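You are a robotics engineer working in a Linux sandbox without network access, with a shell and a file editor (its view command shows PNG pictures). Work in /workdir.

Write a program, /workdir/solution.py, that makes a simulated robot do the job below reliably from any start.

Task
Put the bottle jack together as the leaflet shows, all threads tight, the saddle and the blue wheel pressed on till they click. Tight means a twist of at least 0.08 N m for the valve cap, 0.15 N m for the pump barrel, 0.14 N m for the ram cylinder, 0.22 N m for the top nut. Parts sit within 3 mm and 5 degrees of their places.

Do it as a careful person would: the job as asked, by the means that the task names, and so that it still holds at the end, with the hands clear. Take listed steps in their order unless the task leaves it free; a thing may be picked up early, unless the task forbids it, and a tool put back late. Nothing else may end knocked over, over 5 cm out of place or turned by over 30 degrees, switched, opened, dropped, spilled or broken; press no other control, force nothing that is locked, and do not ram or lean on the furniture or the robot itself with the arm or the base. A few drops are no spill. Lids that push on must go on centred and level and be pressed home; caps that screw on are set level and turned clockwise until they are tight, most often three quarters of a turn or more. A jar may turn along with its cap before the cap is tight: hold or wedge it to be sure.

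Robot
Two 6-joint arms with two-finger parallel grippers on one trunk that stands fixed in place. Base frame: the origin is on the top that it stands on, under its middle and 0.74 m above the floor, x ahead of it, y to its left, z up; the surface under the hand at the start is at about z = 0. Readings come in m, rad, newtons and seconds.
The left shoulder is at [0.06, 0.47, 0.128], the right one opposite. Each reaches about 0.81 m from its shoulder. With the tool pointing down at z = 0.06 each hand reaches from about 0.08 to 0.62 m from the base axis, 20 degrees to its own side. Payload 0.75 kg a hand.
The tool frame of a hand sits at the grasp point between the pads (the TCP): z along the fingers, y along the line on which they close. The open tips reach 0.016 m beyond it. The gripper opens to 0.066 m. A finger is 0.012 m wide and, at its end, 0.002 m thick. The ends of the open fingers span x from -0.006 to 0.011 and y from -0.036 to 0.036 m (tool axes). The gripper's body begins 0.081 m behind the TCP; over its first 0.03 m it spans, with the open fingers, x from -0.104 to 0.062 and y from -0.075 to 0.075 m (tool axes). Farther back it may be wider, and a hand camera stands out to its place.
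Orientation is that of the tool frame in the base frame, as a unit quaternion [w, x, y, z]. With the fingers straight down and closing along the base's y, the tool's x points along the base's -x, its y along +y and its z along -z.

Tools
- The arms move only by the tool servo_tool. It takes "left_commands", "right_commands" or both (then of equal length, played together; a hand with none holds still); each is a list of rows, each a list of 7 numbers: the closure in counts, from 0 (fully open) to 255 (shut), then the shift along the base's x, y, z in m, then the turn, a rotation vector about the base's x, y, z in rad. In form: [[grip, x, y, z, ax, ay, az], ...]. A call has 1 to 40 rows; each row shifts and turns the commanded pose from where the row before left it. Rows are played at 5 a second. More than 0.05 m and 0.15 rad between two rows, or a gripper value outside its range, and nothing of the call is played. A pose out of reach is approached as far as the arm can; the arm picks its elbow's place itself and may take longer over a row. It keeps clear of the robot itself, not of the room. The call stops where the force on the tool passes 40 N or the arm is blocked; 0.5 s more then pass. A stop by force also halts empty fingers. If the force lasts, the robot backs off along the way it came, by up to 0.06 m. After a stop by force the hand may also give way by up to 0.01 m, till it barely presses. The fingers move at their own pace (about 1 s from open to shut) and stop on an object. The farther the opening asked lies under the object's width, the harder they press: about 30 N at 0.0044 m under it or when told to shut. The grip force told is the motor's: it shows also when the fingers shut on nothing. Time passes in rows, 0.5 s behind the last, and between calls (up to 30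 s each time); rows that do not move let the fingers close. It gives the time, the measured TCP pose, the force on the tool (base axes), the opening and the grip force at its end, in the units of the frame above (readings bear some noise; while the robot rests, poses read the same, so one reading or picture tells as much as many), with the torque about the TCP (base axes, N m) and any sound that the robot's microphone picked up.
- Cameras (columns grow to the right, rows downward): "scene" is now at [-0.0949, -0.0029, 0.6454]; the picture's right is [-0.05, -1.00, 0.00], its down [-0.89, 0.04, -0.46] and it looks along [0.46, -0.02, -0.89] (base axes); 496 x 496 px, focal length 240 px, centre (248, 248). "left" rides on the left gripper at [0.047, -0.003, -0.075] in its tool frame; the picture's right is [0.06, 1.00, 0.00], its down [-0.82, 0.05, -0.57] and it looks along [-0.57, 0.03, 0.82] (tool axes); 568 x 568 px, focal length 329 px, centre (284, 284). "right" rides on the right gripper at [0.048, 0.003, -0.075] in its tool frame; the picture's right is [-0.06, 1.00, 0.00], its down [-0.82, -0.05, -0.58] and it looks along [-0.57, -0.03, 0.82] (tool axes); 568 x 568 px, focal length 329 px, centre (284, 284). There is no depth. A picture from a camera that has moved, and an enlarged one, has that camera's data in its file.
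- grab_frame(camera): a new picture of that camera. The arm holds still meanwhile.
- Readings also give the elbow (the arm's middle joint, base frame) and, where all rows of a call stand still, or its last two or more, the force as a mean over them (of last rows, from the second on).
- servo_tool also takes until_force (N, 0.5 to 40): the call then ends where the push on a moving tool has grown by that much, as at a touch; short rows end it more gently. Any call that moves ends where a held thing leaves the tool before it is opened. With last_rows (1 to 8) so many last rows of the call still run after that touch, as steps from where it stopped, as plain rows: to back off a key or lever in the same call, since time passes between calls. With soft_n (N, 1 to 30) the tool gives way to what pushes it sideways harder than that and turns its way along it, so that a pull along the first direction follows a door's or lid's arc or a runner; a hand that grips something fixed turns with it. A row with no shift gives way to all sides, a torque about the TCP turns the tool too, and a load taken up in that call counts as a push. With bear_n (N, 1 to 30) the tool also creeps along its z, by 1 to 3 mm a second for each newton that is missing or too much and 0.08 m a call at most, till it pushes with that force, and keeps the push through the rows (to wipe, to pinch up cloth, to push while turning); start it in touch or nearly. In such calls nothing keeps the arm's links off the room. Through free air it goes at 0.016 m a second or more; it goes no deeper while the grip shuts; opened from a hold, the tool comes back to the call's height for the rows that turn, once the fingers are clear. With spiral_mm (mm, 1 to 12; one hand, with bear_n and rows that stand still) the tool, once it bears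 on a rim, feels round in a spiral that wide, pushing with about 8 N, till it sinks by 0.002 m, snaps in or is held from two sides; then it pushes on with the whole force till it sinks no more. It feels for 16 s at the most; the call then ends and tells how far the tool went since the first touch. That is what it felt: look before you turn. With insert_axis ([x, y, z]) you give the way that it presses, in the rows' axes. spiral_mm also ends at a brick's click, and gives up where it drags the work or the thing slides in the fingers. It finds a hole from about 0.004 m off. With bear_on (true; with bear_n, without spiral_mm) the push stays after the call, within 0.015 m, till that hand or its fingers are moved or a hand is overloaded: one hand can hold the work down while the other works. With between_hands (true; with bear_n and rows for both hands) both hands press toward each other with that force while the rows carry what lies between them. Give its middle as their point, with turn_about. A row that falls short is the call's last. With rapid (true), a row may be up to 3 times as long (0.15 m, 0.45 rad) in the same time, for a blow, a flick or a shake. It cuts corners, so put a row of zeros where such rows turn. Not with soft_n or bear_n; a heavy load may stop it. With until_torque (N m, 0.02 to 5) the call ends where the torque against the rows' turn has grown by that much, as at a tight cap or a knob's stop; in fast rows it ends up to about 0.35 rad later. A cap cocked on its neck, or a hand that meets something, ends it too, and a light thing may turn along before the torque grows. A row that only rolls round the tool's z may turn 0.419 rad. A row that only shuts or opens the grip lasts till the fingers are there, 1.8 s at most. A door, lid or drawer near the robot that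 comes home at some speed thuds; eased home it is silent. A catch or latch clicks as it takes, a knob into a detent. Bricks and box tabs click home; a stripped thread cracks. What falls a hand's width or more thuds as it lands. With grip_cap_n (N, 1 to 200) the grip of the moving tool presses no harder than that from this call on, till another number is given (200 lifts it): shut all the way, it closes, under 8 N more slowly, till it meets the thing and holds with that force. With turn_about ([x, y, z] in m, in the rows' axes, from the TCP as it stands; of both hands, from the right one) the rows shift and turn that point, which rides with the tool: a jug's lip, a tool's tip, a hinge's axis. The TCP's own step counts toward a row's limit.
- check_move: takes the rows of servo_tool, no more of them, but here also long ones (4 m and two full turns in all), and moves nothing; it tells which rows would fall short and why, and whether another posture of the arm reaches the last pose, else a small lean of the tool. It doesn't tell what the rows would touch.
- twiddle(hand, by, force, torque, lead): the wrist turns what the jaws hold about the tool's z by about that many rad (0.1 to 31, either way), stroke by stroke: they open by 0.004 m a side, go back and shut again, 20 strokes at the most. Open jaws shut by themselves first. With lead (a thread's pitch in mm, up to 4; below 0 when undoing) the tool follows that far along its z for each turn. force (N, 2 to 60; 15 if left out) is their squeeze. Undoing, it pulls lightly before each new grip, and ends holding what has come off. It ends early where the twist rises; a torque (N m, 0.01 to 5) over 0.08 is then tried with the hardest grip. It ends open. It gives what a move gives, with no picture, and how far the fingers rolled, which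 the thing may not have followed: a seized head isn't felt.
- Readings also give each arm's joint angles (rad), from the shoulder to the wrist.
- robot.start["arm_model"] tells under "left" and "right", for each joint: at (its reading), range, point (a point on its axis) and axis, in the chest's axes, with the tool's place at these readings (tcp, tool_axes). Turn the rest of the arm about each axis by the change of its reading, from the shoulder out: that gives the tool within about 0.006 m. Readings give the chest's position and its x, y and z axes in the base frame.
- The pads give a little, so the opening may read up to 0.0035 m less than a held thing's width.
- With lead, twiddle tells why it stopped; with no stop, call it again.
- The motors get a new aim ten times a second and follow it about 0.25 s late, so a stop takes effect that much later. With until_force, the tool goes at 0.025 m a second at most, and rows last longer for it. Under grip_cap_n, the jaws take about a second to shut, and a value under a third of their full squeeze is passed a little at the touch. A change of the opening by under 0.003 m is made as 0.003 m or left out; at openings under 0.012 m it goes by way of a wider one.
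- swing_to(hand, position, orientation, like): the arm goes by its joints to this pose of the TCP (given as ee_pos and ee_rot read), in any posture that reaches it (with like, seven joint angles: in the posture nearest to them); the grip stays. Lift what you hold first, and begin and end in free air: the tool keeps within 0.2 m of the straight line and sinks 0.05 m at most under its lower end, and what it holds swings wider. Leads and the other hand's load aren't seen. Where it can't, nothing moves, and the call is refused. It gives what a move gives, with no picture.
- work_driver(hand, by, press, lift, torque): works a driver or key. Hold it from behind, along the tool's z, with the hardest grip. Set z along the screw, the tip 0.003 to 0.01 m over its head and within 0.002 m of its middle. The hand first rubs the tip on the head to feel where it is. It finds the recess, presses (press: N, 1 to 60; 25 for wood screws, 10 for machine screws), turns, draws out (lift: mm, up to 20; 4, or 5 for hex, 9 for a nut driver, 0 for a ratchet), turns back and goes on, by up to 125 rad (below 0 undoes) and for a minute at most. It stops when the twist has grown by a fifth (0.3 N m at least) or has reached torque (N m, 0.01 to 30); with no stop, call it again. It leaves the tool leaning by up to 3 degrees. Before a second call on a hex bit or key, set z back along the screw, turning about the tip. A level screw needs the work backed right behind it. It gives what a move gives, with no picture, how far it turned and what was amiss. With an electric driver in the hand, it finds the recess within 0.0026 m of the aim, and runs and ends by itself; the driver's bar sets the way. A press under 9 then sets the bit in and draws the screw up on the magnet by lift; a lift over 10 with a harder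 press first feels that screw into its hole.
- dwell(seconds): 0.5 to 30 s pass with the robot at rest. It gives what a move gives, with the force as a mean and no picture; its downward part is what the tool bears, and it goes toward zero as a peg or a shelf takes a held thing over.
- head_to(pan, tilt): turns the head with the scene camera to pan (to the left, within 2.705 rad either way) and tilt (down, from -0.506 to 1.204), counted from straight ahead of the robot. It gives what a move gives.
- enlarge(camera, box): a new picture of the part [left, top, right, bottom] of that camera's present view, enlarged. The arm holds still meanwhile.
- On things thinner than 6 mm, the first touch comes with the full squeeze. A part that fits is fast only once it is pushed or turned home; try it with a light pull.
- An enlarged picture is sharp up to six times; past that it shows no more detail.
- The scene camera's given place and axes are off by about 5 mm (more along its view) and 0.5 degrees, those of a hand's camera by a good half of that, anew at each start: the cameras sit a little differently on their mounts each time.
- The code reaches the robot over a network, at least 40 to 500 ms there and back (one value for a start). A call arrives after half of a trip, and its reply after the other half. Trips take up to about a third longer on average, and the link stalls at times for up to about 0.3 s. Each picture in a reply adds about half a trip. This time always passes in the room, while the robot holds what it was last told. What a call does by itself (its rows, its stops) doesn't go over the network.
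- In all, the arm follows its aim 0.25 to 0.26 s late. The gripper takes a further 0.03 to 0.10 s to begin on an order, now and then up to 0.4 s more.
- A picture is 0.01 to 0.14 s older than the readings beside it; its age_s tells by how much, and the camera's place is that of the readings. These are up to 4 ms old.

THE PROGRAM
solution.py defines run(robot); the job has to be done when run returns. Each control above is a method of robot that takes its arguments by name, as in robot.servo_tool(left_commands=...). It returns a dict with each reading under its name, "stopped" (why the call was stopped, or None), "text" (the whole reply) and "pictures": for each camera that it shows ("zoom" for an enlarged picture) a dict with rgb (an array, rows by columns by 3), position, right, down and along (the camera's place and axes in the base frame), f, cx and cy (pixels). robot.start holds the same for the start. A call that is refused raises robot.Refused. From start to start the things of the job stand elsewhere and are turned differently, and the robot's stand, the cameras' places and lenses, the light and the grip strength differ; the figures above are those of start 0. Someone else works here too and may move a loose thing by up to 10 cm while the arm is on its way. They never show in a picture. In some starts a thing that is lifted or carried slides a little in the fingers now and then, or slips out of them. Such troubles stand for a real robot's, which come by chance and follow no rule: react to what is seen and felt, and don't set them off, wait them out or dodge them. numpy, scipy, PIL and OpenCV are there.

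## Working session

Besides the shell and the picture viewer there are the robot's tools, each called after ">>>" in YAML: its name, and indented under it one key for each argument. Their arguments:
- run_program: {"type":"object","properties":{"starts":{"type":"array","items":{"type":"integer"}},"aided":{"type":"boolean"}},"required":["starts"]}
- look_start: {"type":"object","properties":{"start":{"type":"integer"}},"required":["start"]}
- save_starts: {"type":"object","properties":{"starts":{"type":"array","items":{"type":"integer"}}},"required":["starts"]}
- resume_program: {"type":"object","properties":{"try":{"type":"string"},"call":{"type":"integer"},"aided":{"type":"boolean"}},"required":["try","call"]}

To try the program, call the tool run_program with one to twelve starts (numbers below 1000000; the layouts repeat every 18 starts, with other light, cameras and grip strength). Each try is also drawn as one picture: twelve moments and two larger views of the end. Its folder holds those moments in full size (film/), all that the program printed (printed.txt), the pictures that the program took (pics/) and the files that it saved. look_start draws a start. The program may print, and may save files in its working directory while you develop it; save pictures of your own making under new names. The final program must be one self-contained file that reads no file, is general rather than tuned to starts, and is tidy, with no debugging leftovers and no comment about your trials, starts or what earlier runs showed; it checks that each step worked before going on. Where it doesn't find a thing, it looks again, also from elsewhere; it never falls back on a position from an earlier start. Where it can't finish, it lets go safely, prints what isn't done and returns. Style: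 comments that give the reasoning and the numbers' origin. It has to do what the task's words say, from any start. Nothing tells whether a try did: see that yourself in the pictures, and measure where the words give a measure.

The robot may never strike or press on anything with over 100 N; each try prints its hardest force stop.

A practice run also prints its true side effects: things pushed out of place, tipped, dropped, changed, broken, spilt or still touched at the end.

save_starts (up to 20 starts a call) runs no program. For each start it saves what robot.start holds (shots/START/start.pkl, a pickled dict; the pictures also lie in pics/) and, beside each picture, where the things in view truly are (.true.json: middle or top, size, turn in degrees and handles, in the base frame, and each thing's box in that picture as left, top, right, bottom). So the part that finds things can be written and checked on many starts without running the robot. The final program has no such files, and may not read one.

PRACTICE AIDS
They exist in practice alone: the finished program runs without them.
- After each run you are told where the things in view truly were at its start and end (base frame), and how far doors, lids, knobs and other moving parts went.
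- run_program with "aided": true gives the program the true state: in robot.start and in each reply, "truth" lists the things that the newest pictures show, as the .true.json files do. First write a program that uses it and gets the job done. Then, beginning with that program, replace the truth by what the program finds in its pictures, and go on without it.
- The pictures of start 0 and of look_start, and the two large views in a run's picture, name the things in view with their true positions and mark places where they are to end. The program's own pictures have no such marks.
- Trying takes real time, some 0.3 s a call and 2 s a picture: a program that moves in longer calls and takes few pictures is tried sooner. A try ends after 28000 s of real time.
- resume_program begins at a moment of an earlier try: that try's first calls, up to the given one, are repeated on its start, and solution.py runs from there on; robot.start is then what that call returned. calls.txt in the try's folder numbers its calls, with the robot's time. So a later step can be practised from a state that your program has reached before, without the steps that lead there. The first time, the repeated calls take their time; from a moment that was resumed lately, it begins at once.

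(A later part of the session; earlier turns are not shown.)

```bash
cd /workdir; ls; wc -l dev/m*.py solution.py
```

```text
dev
dev_ctx4
pics
runs
shots
solution.py
start0
   259 dev/m1_geometry.py
   144 dev/m2_parts.py
   135 dev/m3_vision.py
   229 dev/m4_find.py
   199 dev/m5_arm.py
   130 dev/m6_room.py
   356 dev/m7_bench.py
   357 dev/m8_plan.py
   603 dev/m9_job.py
  2487 solution.py
  4899 total
```

```bash
cd /workdir/dev; cat m9*.py
```

```text
# ---------------------------------------------------------------- handling things

SPRINGINESS = 0.87 * MM   # how far the aim lies beyond a touch for each newton
TIPS = np.array([3, 0, 16.6]) * MM   # the middle between the fingertips, in the tool's axes


class Hands(Bench):
    """Taking things up, setting them down and sliding the base."""

    def lookout(self, arm, thing, tool):
        """Joint angles from which to look at a thing before it is taken: on the way in, unless the
        view from there is too flat or too close to tell where it lies."""
        room, poses = self.room(arm), [drawn_back(tool, 0.07)]
        for far, lean in itertools.product((0.19, 0.25), (0, 0.3, -0.3, 0.6, -0.6)):
            rot = turn(tool[:3, 1] * lean) @ swing(tool[:3, 2], -Z) @ tool[:3, :3]
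            poses.append(pose(thing.centre - rot @ carry(arm.mount, [0, -0.2 * far, far]), rot))
        for T in poses:
            camera, q = T @ arm.mount, arm.joints(T)
            seen = carry(inv(camera) @ thing.T, skin_of(thing.kind))
            if (unit(thing.centre - camera[:3, 3])[2] < -0.7 and np.mean(np.abs(seen[:, :2] / seen[:, 2:]).max(axis=1) < 0.8) > 0.9
                    and (T is poses[0] or leeway(q) > 0 and room.clearance(q, OPEN) > 0.015)):
                return q
        return arm.joints(poses[0])

    def refind(self, arm, thing, tool):
        """Correct a loose thing's pose from a picture by the hand that is to take it."""
        solids = SHAPE[thing.kind]
        self.travel(arm, self.lookout(arm, thing, tool))
        for again in (False, True):
            pic = self.go_and_look(arm, thing.centre, 0.22) if again else arm.look()
            if pic is None:
                break
            others = seen_by(pic, self.bodies(without=[thing])) + arm.in_view()
            reach = 0.025 * pic.f / np.linalg.norm(thing.centre - pic.T[:3, 3])
            score, T = settle(pic, solids, thing.T, reach, others)
            # From afar, the ends of these are hard to tell apart.
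            if thing.kind in ("barrel", "lever", "ram") and abs(T[2, 2]) < 0.5:
                other_way = settle(pic, solids, spun(solids, T, HALF), 6, others)
                log("other way", other_way[0])
                if other_way[0] > score + 0.02:
                    score, T = other_way
            log("refind", thing.kind, score, (T - thing.T)[:3, 3] * 1e3, turn_of(T @ inv(thing.T))[2] / DEG, pic=pic, kind=thing.kind, T=T, width=arm.width, mount=arm.mount)
            if score > 0.62:
                thing.T = T
                return
        self.loose.remove(thing)
        raise Trouble("the %s is not where it was" % thing.kind)

    def check_load(self, arm, pic):
        """Correct the load's pose in the fingers. It is taken to have slid only where that fits the picture clearly better."""
        thing, held = arm.load
        prior, pads, fingers = inv(arm.mount) @ held, inv(held) @ pose(PAD), arm.in_view(load=False)
        solids = SHAPE[thing.kind]

        def fitted(start, doubt, reaches):
            T = start
            for reach in reaches:
                T, share, _ = fit(pic, solids, T, doubt, fingers, reach, start, pads)
            return share, T

        first = fitted(prior, [0.7 * MM, 0.4 * MM, 0.7 * MM, 0.3 * DEG, 0.5 * DEG, 0.3 * DEG], (6, 4))
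        swivels = np.arange(-40, 41, 8) * DEG if first[0] < 0.6 else [0]
        second = max((fitted(prior @ pads @ pose(rot=Y * swivel) @ inv(pads), [3 * MM, 0.7 * MM, 3 * MM, DEG, 6 * DEG, DEG],
                             (10, 4) if swivel else (20, 10, 4)) for swivel in swivels), key=lambda trial: trial[0])
        seen = arm.mount @ (second if second[0] > first[0] + 0.08 else first)[1]
        log("load", thing.kind, arm.width * 1e3, *[(round(s, 2), step_between(pose(PAD), arm.mount @ T @ pads) * ([1e3] * 3 + [1 / DEG] * 3)) for s, T in (first, second)], pic=pic, kind=thing.kind, held=held, seen=seen, mount=arm.mount, width=arm.width)
        arm.load = thing, seen

    def check_base(self, arm, pic):
        """Correct the base's place. Gives its pose as seen from here, which takes in what the arm's own is still off by."""
        others = seen_by(pic, self.bodies(without=[self.base])) + arm.in_view()
        T = prior = inv(pic.T) @ self.base.T
        for reach in (12, 5):
            T, share, _ = fit(pic, self.base.solids, T, [4 * MM, 4 * MM, 1.5 * MM, 0.3 * DEG, 0.3 * DEG, 2 * DEG], others, reach, prior)
        seen = pic.T @ T
        log("base", share, step_between(self.base.T, seen) * ([1e3] * 3 + [1 / DEG] * 3), pic=pic, Tc=T, mount=arm.mount, width=arm.width, n=len(self.to_fit))
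        if share < 0.35:
            raise Trouble("the base is not where it was")
        self.base.T = upright(seen)
        return seen

    def close_on(self, arm, tool, kind, without=()):
        """Go in to a hold, with the fingers as far open as there is room for, and close them."""
        width, room = HOLDS[kind][0] * MM, self.room(arm, without)
        way = [arm.joints(drawn_back(tool, by)) for by in (0, 0.015)]
        arm.open_to(width + next((more for more in (0.018, 0.013) if all(
            room.clearance(q, min(OPEN, width + more), enough=MM, table=False) >= MM for q in way)), 0.008))
        if arm.off(drawn_back(tool, 0.07), TIPS) > 0.022:
            self.travel(arm, arm.joints(drawn_back(tool, 0.07)))
        arm.line_to(drawn_back(tool, 0.025))
        arm.settle_at(drawn_back(tool, 0.025), 2.5 * MM)
        arm.settle_at(tool, 0.8 * MM)
        arm.settle_at(tool, 1.5 * MM)
        log("at hold", step_between(tool, arm.T) * 1e3)
        if kind in RINGS and arm.hold[0] == FLUSH:
            self.bear(arm, -Z, 2)
        arm.grip(0)
        log("gripped", arm.width * 1e3, step_between(tool, arm.T) * 1e3)

    def pick(self, thing, move):
        """Take a thing up, unless it turns out to lie so differently that the move has to be planned anew."""
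        arm, width = move.arm, HOLDS[thing.kind][0] * MM
        thing.T, arm.hold = move.start.T, move.hold
        self.park(self.other(arm))
        arm.open_to(width + 0.018)
        self.refind(arm, thing, move.take)
        hold = inv(move.start.T) @ move.take
        site = Site({arm: self.room(arm, [thing])}, thing.kind, thing.T)
        strain, way = site.strain(arm, thing.T @ hold)
        if strain == np.inf or site.squeeze(arm, way) == np.inf or np.linalg.norm(turn_of(inv(move.start.T) @ thing.T)) > 0.5:
            return False
        self.close_on(arm, thing.T @ hold, thing.kind, [thing])
        self.loose.remove(thing)
        if abs(arm.width - width) > min(3.5 * MM, 0.7 * width):
            raise Trouble("the fingers did not close on the %s" % thing.kind)
        held = inv(arm.T) @ thing.T
        # The fingers have brought it into the middle between them.
        arm.load = thing, shifted(held, -Y * carry(held, carry(hold, PAD))[1])
        self.ease(arm)
        # The first millimetres go slowly and straight, off the washer's peg and clear of the neighbours.
        start = arm.T
        for height in (0.006, 0.013):
            arm.step_to(shifted(start, Z * height))
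        # Under a load the arm trails its aim by centimetres.
        arm.settle_at(shifted(start, Z * 0.04), 6 * MM)
        return True

    def aim(self, arm, S, tool):
        """The tool's pose that puts its load at S, turned about the load's axis so as to be like tool."""
        thing, held = arm.load
        spin = yaw_of(inv(S) @ tool @ held)
        if thing.kind == "lever":
            spin = np.round(spin / HALF) * HALF
        return S @ pose(rot=Z * spin) @ inv(held)

    def bear(self, arm, way, force, seconds=1.0, **options):
        arm.push = -way[2] * force
        return arm.play([STILL] * round(seconds * 5), bear_n=force, insert_axis=[float(v) for v in way], **options)

    def ease(self, arm):
        """Take the downward push off, so that the hand doesn't lurch when it opens. What the
        reading has beyond the push that was asked for is the joints' friction."""
        push, arm.push = min(arm.force[2], arm.push + 1), 0
        if push > 2:
            arm.play([np.r_[Z * push * SPRINGINESS, 0, 0, 0]])

    def let_go(self, arm):
        self.ease(arm)
        if arm.closure == 255:
            arm.grip(opening(arm.width))
        arm.load = None
        log("let go", arm.T[:3, 3] * 1e3, arm.force)
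        # The first millimetres go in steps, as the hand strays sideways when it sets off.
        start, room = arm.T, self.room(arm)
        for by in (0.005, 0.012):
            arm.step_to(drawn_back(start, by))
        ends = [q for q in (arm.joints(drawn_back(start, by)) for by in (0.045, 0.065, 0.085)) if leeway(q) > -0.05]
        if ends:
            arm.line_to(tool_at(arm.shoulder, next((q for q in ends if room.clearance(q, arm.width) > 0.012), ends[-1])))

    def put(self, arm, S, tool):
        """Set the load down on the table."""
        thing, _ = arm.load
        self.travel(arm, arm.joints(shifted(self.aim(arm, S, tool), Z * 0.04)))
        self.check_load(arm, arm.look())
        tool = self.aim(arm, S, tool)
        arm.line_to(shifted(tool, Z * 0.012), speed=0.012)
        arm.settle_at(shifted(tool, Z * 0.003), 1.5 * MM)
        reply = self.bear(arm, -Z, 2, 1.4)
        log("put", state(arm, tool, Z, reply))
        thing.T = shifted(S, ((arm.T @ arm.load[1])[:3, 3] - S[:3, 3]) * [1, 1, 0])
        self.loose.append(thing)
        self.let_go(arm)

    def set_down(self, arm):
        """Set the load down wherever that is easiest. The fingertips stand out beyond a ring, which falls that little."""
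        thing, _ = arm.load
        lift = (FLUSH - arm.hold[0]) * MM if thing.kind in RINGS else 0
        cost, tool, stage = min(((*stage.best(arm, arm.hold), stage) for stage in
                                 stages({arm: self.room(arm)}, thing.kind, [arm.T[:3, 3]], lift)),
                                key=lambda offer: offer[0], default=(np.inf, None, None))
        if cost == np.inf:
            raise Trouble("there is no place to set the %s down" % thing.kind)
        self.put(arm, stage.T, tool)
        thing.T = shifted(thing.T, -Z * lift)

    def set_aside(self, thing, places):
        """Take one step toward getting a thing clear of the base at these places."""
        thing = blocker(self, thing, None) or thing
        move = move_aside(self, thing, places)
        log("aside", thing.kind, move.cost, move.arm.side, move.goal.T[:3, 3] * 1e3)
        if self.pick(thing, move):
            self.put(move.arm, move.goal.T, move.leave)

    def slide_base(self, slide):
        """Pull the base along by its post. The aim is always a centimetre ahead, so it runs on till the base follows."""
        arm = slide.arm
        self.park(self.other(arm))
        arm.open_to(0.05)
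        self.travel(arm, arm.joints(drawn_back(self.base.T @ slide.hold, 0.07)))
        start = upright(self.check_base(arm, arm.look()))
        self.close_on(arm, start @ slide.hold, "base")
        if abs(arm.width - HOLDS["base"][0] * MM) > 6 * MM and abs(arm.width - 0.023) > 3.5 * MM:
            raise Trouble("the fingers did not close on the base's post")
        hold, scale = inv(start) @ arm.T, np.array([1, 1, 0, 0, 0, 0.1])
        whole = row_between(start, slide.goal) * scale
        length, wound = np.linalg.norm(whole), np.zeros(6)
        # Pulling up by some 9 N takes that much off the table's friction.
        arm.play([np.r_[Z * 0.008, 0, 0, 0]])
        for _ in range(2):
            for _ in range(10 + int(length / 0.003)):
                self.base.T = upright(arm.T @ inv(hold))
                done = row_between(start, self.base.T) * scale @ whole / length
                if done > length - 0.002:
                    break
                wound += arm.step_to(between(start, slide.goal, min(1, (max(done, 0) + 0.01) / length)) @ hold)
                log("drag", done * 1e3, step_between(slide.goal, arm.T @ inv(hold)) * ([1e3] * 3 + [1 / DEG] * 3), arm.force, arm.width * 1e3)
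            # The post twists in the fingers by some degrees, which has to be made up for.
            pic = arm.look()
            share, seen, _ = self.base_in(pic, arm)
            log("dragged", share, step_between(slide.goal, pic.T @ seen) * ([1e3] * 3 + [1 / DEG] * 3))
            if share > 0.45:
                self.base.T = upright(pic.T @ seen)
                hold = inv(self.base.T) @ arm.T
        arm.shift_aim(-wound)
        arm.play([np.r_[-Z * 0.008, 0, 0, 0]])
        self.let_go(arm)
        self.measure_base()

    def place_base(self):
        """See to it that the base stands where the arms reach all of it and the handle has room."""
        for _ in range(3):
            slide = None if suits(self, self.base.T, 1.7) else best_slide(self)
            if slide is None:
                return
            log("slide", slide.arm.side, slide.cost, (slide.goal - self.base.T)[:2, 3], wrap(yaw_of(slide.goal) - yaw_of(self.base.T)) / DEG, [t.kind for t in slide.in_the_way(self)])
            for _ in range(12):
                for thing in slide.in_the_way(self)[:1]:
                    self.set_aside(thing, slide.places)
            if slide.in_the_way(self):
                raise Trouble("the base's way can't be cleared")
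            self.slide_base(slide)


# ---------------------------------------------------------------- the job

class Job(Hands):

    def fetch(self, seat):
        """Take a part for that seat, by way of the table if need be. Gives the arm, and its tool's pose at the seat."""
        for arm in self.arms.values():
            if arm.load:
                site = seat_site({arm: Room(arm, self.bodies())}, seat, self.base)
                cost, tool = site.best(arm, arm.hold) if arm.load[0].kind == seat.kind else (np.inf, None)
                if cost < np.inf:
                    return arm, tool
                self.set_down(arm)
        for _ in range(12):
            things = [thing for thing in self.loose if thing.kind == seat.kind]
            if not things:
                raise Trouble("the %s is not to be seen" % seat.kind)
            thing = min(things, key=lambda thing: np.linalg.norm(thing.centre - self.base.centre))
            other = blocker(self, thing, seat)
            if other:
                self.set_aside(other, [self.base.T])
                continue
            move = first_move(self, thing, seat)
            log("plan", seat.kind, move.cost, move.arm.side, "tilts", [round(np.arccos(np.clip(-T[2, 2], -1, 1)) / DEG) for T in (move.take, move.leave)], "to", move.goal.T[:3, 3] * 1e3, "cam", (inv(self.base.T) @ move.leave)[:2, 0], "hold", move.hold)
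            if self.pick(thing, move):
                if move.goal.seat:
                    return move.arm, move.leave
                self.put(move.arm, move.goal.T, move.leave)
        raise Trouble("the %s can't be taken" % seat.kind)

    def bring(self, arm, seat, tool):
        """Bring the load to just before its seat. Gives the tool's pose with it seated."""
< truncated lines 279-308 >
            arm.step_to(shifted(tool, out * max(back, left - np.clip(0.4 * (left - back), 0.003, 0.014))))
            left = self.miss(arm, tool, out)[0]
            stuck = stuck + 1 if left > was - 0.7 * MM else 0
            log("advance", state(arm, tool, out))

    def push_in(self, arm, seat, tool):
        """Push the load in lightly. Where it catches on a rim, feel round for the way in. Gives how far it is short of its seat."""
        out = self.base.T[:3, :3] @ seat.way

        def left():
            return self.miss(arm, tool, out)[0]

        self.advance(arm, tool, out, seat.depth - 0.003)
        for spiral in (0, 3):
            if spiral:
                reply = self.bear(arm, -out, 8, spiral_mm=spiral)
                log("spiral", state(arm, tool, out, reply))
            was = np.inf
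            for _ in range(12):
                if left() > was - 0.5 * MM:
                    break
                was = left()
                # A push strays sideways, so a long bore is followed in steps once the part is in it.
                if seat.short + 0.02 < was < seat.depth - 0.008:
                    self.advance(arm, tool, out, seat.short + 0.01)
                reply = self.bear(arm, -out, 4, 1 + np.clip(left() - seat.short, 0, 0.016) / 0.016)
                log("bear", state(arm, tool, out, reply))
            # Fingers that have taken a valve low meet the port first; let go, it drops the rest.
            if left() < seat.short + (7 if seat.kind == "valve" else 2.5) * MM:
                return left()
        raise Trouble("the %s does not go in" % seat.kind)

    def push_lever_home(self, arm, seat, tool):
        """Slide the lever along the fork's floor up to its back wall, which brings the holes in line."""
        out = self.base.T[:3, 0]
        home = shifted(tool, -out * np.linalg.norm(seat.entry - seat.T) + Z * self.miss(arm, tool, Z)[0])
        self.ease(arm)
        self.advance(arm, home, out, 0)
        for _ in range(2):
            reply = self.bear(arm, -out, 3)
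            log("home", state(arm, home, out, reply))

    def withdraw(self, arm, seat):
        """Get a hand clear of whatever it was at, with its load if it has one."""
        if arm.load:
            out = self.base.T[:3, :3] @ seat.way
            off = (arm.T @ arm.load[1] - self.base.T @ seat.entry)[:3, 3]
            start, far = arm.T, seat.clear + 0.02 - off @ out
            if np.linalg.norm(np.cross(off, out)) > 0.015 or far < 0:
                out, far = Z, max(0, 0.05 - carry(arm.T @ arm.load[1], skin_of(arm.load[0].kind))[:, 2].min())
            self.ease(arm)
            for by in np.arange(0.005, far + 0.01, 0.012):
                arm.step_to(shifted(start, out * by))
        elif self.room(arm).clearance(arm.q, arm.width) < 0.012 or arm.T[2, 3] < 0.15:
            self.let_go(arm)

    def insert(self, seat):
        """Fetch the part and put it on its seat. Gives the arm, which still holds it, and its tool's pose."""
        for last in (False, False, True):
            arm, tool = self.fetch(seat)
            tool, thing = self.bring(arm, seat, tool), arm.load[0]
            self.clicks = arm.clicks
            if seat.kind == "seal":
                arm.step_to(shifted(tool, Z * seat.short))
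                return arm, tool
            short = self.push_in(arm, seat, tool)
            # The cylinder's ends look alike, but only one has a thread. The other sinks to the floor of the ring.
            if seat.kind != "cylinder" or short > 0.4 * seat.short or not thing.either_way or last:
                return arm, tool
            self.withdraw(arm, seat)
            self.set_down(arm)
            thing.T, thing.either_way = thing.T @ overturned(EITHER_WAY["cylinder"]), False

    def free_roll(self, arm, tool, width):
        """How far the open hand can roll back and forth from that pose, within its range and without touching."""
        room, q, roll = self.room(arm), arm.joints(tool), np.eye(6)[5]

        def free(angle):
            return leeway(q + roll * angle) > 0 and room.clearance(q + roll * angle, width, enough=0.005, tips=False) > 2 * MM

        return [max([0, *itertools.takewhile(free, sign * np.arange(0.04, HALF, 0.04))], key=abs) for sign in (-1, 1)]

    def screw(self, arm, seat, tool):
        """Turn the part till it is tight, in strokes as long as there is room for."""
        kind, (torque, pitch) = seat.kind, SCREWED[seat.kind]
        size, (station, *_) = HOLDS[kind]
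        width = min(OPEN, (size + (18 if kind == "nut" else 12)) * MM)
        thread = FULL * seat.short / (pitch * MM)

        def rolled(T, angle, down=0.0):
            return T @ pose(PAD + Z * down, Z * angle) @ pose(-PAD)

        # Each stroke starts with the pads squarely on the part's axis.
        square = self.base.T @ seat.T @ hold_on(station, 0, 0, 0)
        square = rolled(square, yaw_of(inv(square) @ tool))
        low, high = self.free_roll(arm, square, width)
        low, high = min(low, -stroke(kind) / 2), max(high, stroke(kind) / 2)
        low = max(low, min(-HALF / 2, high - HALF) - 0.6 * (kind == "nut"))
        flats = FULL / 6 if kind == "nut" else 0.01   # the fingers must come back onto the nut's flats
        log("strokes", low, high)
        self.ease(arm)
        arm.load, turned, stops = None, 0, 0
        for _ in range(int(2 * thread / min(high - low, HALF)) + 8):
            back = low + (turned - low) % flats
            start = rolled(square, back, min(0, turned / thread - 1) * seat.short)
            arm.grip(width)
            arm.follow([np.r_[arm.q[:5], arm.joints(start)[5]]], speed=0.08, rapid=True)
            arm.settle_at(start, 1.2 * MM, PAD, tries=4)
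            arm.grip(0)
            if abs(arm.width - size * MM) > (8 if kind == "nut" else 3.5) * MM:
                raise Trouble("the fingers did not close on the %s" % kind)
            # A stop takes a quarter of a second, so the end of the thread is neared slowly.
            by, brisk = min(high - back, HALF), 0.9 * thread - turned
            by, speed = (min(by, brisk), 0.035) if brisk > 0.3 and not stops else (by, 0.01)
            before, roll, twist = arm.T, arm.q[5], arm.twist
            reply = arm.follow([arm.joints(rolled(before, angle, angle / thread * seat.short + MM))
                                for angle in np.linspace(0, by, 12)[1:]], speed, until_torque=1.5 * torque)
            turned += arm.q[5] - roll
            log("stroke", turned, "twist", twist, arm.twist, "off", step_between(start, before)[:3] * 1e3, (carry(arm.T, PAD) - carry(before, PAD)) * 1e3, arm.force, arm.width * 1e3, reply["stopped"], reply["text"].count("heard"))
            # One stop might be a rub. Two in a row are the end of the thread, or four, if it should be longer.
            stops = stops + 1 if reply["stopped"] else 0
            if stops >= (2 if turned > 0.75 * thread else 4):
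                return arm.grip(width)
            if turned > 1.6 * thread:
                break
        raise Trouble("the %s does not get tight" % kind)

    def reach_over(self, seat, station, width, leans=(0,)):
        """Bring an empty hand over a part that is on its seat. Gives the arm, and its tool's pose for that place on the part."""
        site = seat_site(rooms_of(self, self.bodies()), Seat(seat.kind, seat.T[:3, 3] / MM, 20), self.base)
        site.width = width
        cost, tool, arm = min(((*site.best(arm, (station, lean * DEG, 0)), arm) for arm in self.arms.values() for lean in leans),
                              key=lambda offer: offer[0] + 0.3 * np.linalg.norm(offer[2].T[:3, 3] - site.T[:3, 3]))
        if cost == np.inf:
            raise Trouble("no hand can get at the %s" % seat.kind)
        log("reach over", seat.kind, cost, arm.side, (inv(self.base.T) @ tool)[:2, 0])
        hold = inv(self.base.T) @ tool
        self.park(self.other(arm))
        self.travel(arm, arm.joints(drawn_back(tool, 0.045)))
        arm.grip(opening(width))
        return arm, self.check_base(arm, arm.look()) @ hold

    def press_seal(self, seat):
        """The seal lies on its spigot. Close the fingers round it to centre it, and press it down with both tips."""
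        arm, tool = self.reach_over(seat, 10, 0.056)
        tool = shifted(tool, (carry(self.base.T, seat.T[:3, 3]) - carry(tool, TIPS)))
        arm.settle_at(shifted(tool, Z * 0.002), 0.8 * MM)
        arm.grip(0.053)
        arm.grip(0.062)
        arm.step_to(shifted(tool, Z * 0.022))
        arm.grip(0.047)
        arm.settle_at(shifted(tool, Z * 0.019), 0.6 * MM)
        for force in (10, 14):
            self.bear(arm, -Z, force, 3)
            log("pressed", (arm.T - tool)[:3, 3] * 1e3, arm.force)
            if (arm.T - tool)[2, 3] < 7 * MM:
                return arm
        raise Trouble("the seal does not go down")

    def click(self, arm, seat):
        """Press the part on till it clicks, which takes up to 25 N: in the fingers, and where they slide on it, with their tips."""
        for force in (12, 19) if arm and arm.load else ():
            if arm.clicks == self.clicks:
                reply = self.bear(arm, -Z, force, 2.4)
                log("press", force, state2(arm, arm.T, Z, reply))
        if arm and arm.clicks > self.clicks:
            return arm
        if arm:
            self.let_go(arm)
        top = 2 * middle(SHAPE[seat.kind])[2]
        arm, tool = self.reach_over(seat, top / MM + 7, 0.006, (0, 15, -15, 30, -30))
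        tool = shifted(tool, carry(self.base.T @ seat.T, Z * top) - carry(tool, TIPS))
        arm.grip(0.006)
        arm.settle_at(shifted(tool, Z * (seat.short + 0.004)))
        clicks = arm.clicks
        for force in (12, 20, 28):
            if arm.clicks == clicks:
                reply = self.bear(arm, -Z, force, 2.4)
                log("press tips", force, state2(arm, tool, Z, reply))
        return arm

    def stands_out(self, arm, seat, pic):
        """By how much a picture shows the part to be short of its seat; None if it doesn't show it there."""
        base = inv(pic.T) @ self.check_base(arm, pic)
        others = [(self.base.solids, base)] + arm.in_view()
        T = prior = base @ seat.T
        for reach in (10, 4):
            T, share, _ = fit(pic, SHAPE[seat.kind], T, [0.5 * MM, 0.5 * MM, 3 * MM, 1 * DEG, 1 * DEG, 20 * DEG], others, reach, prior)
        log("seated", seat.kind, share, step_between(prior, T) * ([1e3] * 3 + [1 / DEG] * 3), pic=pic, Tc=T, base=base, kind=seat.kind, n=len(self.to_fit), mount=arm.mount, width=arm.width)
        return step_between(prior, T)[2] if share > 0.3 else None

    def look_at(self, seat, arm=None):
        """By how much the part is short of its seat, or None if it isn't there. The hand that has just
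        left it looks first; where that shows no seated part, the nearer hand looks from two sides."""
        place, outs = carry(self.base.T @ seat.T, middle(SHAPE[seat.kind])), []
        for along in [None] * bool(arm) + [unit(self.base.T[:3, :3] @ [0, side, -1.5]) for side in (1, -1)]:
            if along is not None:
                arm = self.nearer_arm(place)
            pic = arm.look() if along is None else self.go_and_look(arm, place, 0.16, along)
            out = pic and self.stands_out(arm, seat, pic)
            if out is not None:
                outs.append(out)
                if abs(out) < 2.5 * MM:
                    break
        return min(outs, key=abs, default=None)

    def fit_part(self, seat):
        arm = None
        if not self.placed:
            arm, tool = self.insert(seat)
            self.placed = True
        if seat.kind in SCREWED:
            if arm is None:
                arm, tool = self.reach_over(seat, HOLDS[seat.kind][1][0], HOLDS[seat.kind][0] * MM)
            self.screw(arm, seat, tool)
        elif seat.kind in CLICKED:
            arm = self.click(arm, seat)
        elif seat.kind == "seal":
            if arm:
                self.let_go(arm)
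                self.stands_out(arm, seat, arm.look())  # DEV
            arm = self.press_seal(seat)
        elif seat.kind == "lever" and arm:
            self.push_lever_home(arm, seat, tool)
        if arm:
            self.let_go(arm)
        if self.look_at(seat, arm) is None:
            self.placed = False
            raise Trouble("the %s is not on its seat" % seat.kind)
        self.base.fitted = self.base.fitted + seat.solids
        self.to_fit.pop(0)
        self.placed = False

    def recover(self, seat, regrip):
        """After a trouble: get clear, and find out where everything is."""
        for arm in self.arms.values():
            if not self.parked(arm):
                self.last_seen = arm.T[:3, 3]
                self.placed &= not arm.load
                self.withdraw(arm, seat)
        self.refresh()
        for arm in self.arms.values():
            if heavy(arm) or arm.load and regrip:
                self.set_down(arm)
        self.measure_base()
        if self.placed or seat.kind in self.missing():
            self.placed = self.look_at(seat) is not None
        self.search(any_rest=True)

    def work(self):
        """Go through the steps. A step that goes wrong is tried again from what is then seen."""
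        failures, settled = 0, False
        while self.to_fit:
            seat = self.to_fit[0]
            try:
                if failures:
                    self.recover(seat, regrip=failures % 2 == 0)
                if not settled and not any(arm.load for arm in self.arms.values()):
                    self.place_base()
                    settled = True
                    save(self, "placed")  # DEV
                self.fit_part(seat)
                failures = 0
                save(self, str(len(STEPS) - len(self.to_fit) - 1))  # DEV
            except Trouble as trouble:
                print("Trouble with the %s: %s." % (seat.kind, trouble))
                log("TROUBLE", trouble)
                failures, settled = failures + 1, False
                save(self, "trouble%d" % Spy.calls)  # DEV
                if failures > 2:
                    raise

    def leave(self):
        """End with empty hands that are clear of everything."""
        for arm in self.arms.values():
            with contextlib.suppress(Trouble):
                if self.to_fit and not self.parked(arm):
                    self.withdraw(arm, self.to_fit[0])
                if arm.load:
                    self.set_down(arm)
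                self.park(arm)


def run(robot):
    robot = Spy(robot)  # DEV
    job = Job(robot)
    try:
        job = begin(job)  # DEV
        job.survey() if job.base.T is None else None  # DEV
        job.work()
        print("The jack is put together.")
    except (Trouble, robot.Refused) as trouble:
        print("Stopped, as %s. Not fitted: %s." % (trouble, ", ".join(seat.kind for seat in job.to_fit)))
    if job.base.T is not None:
        job.leave()
```

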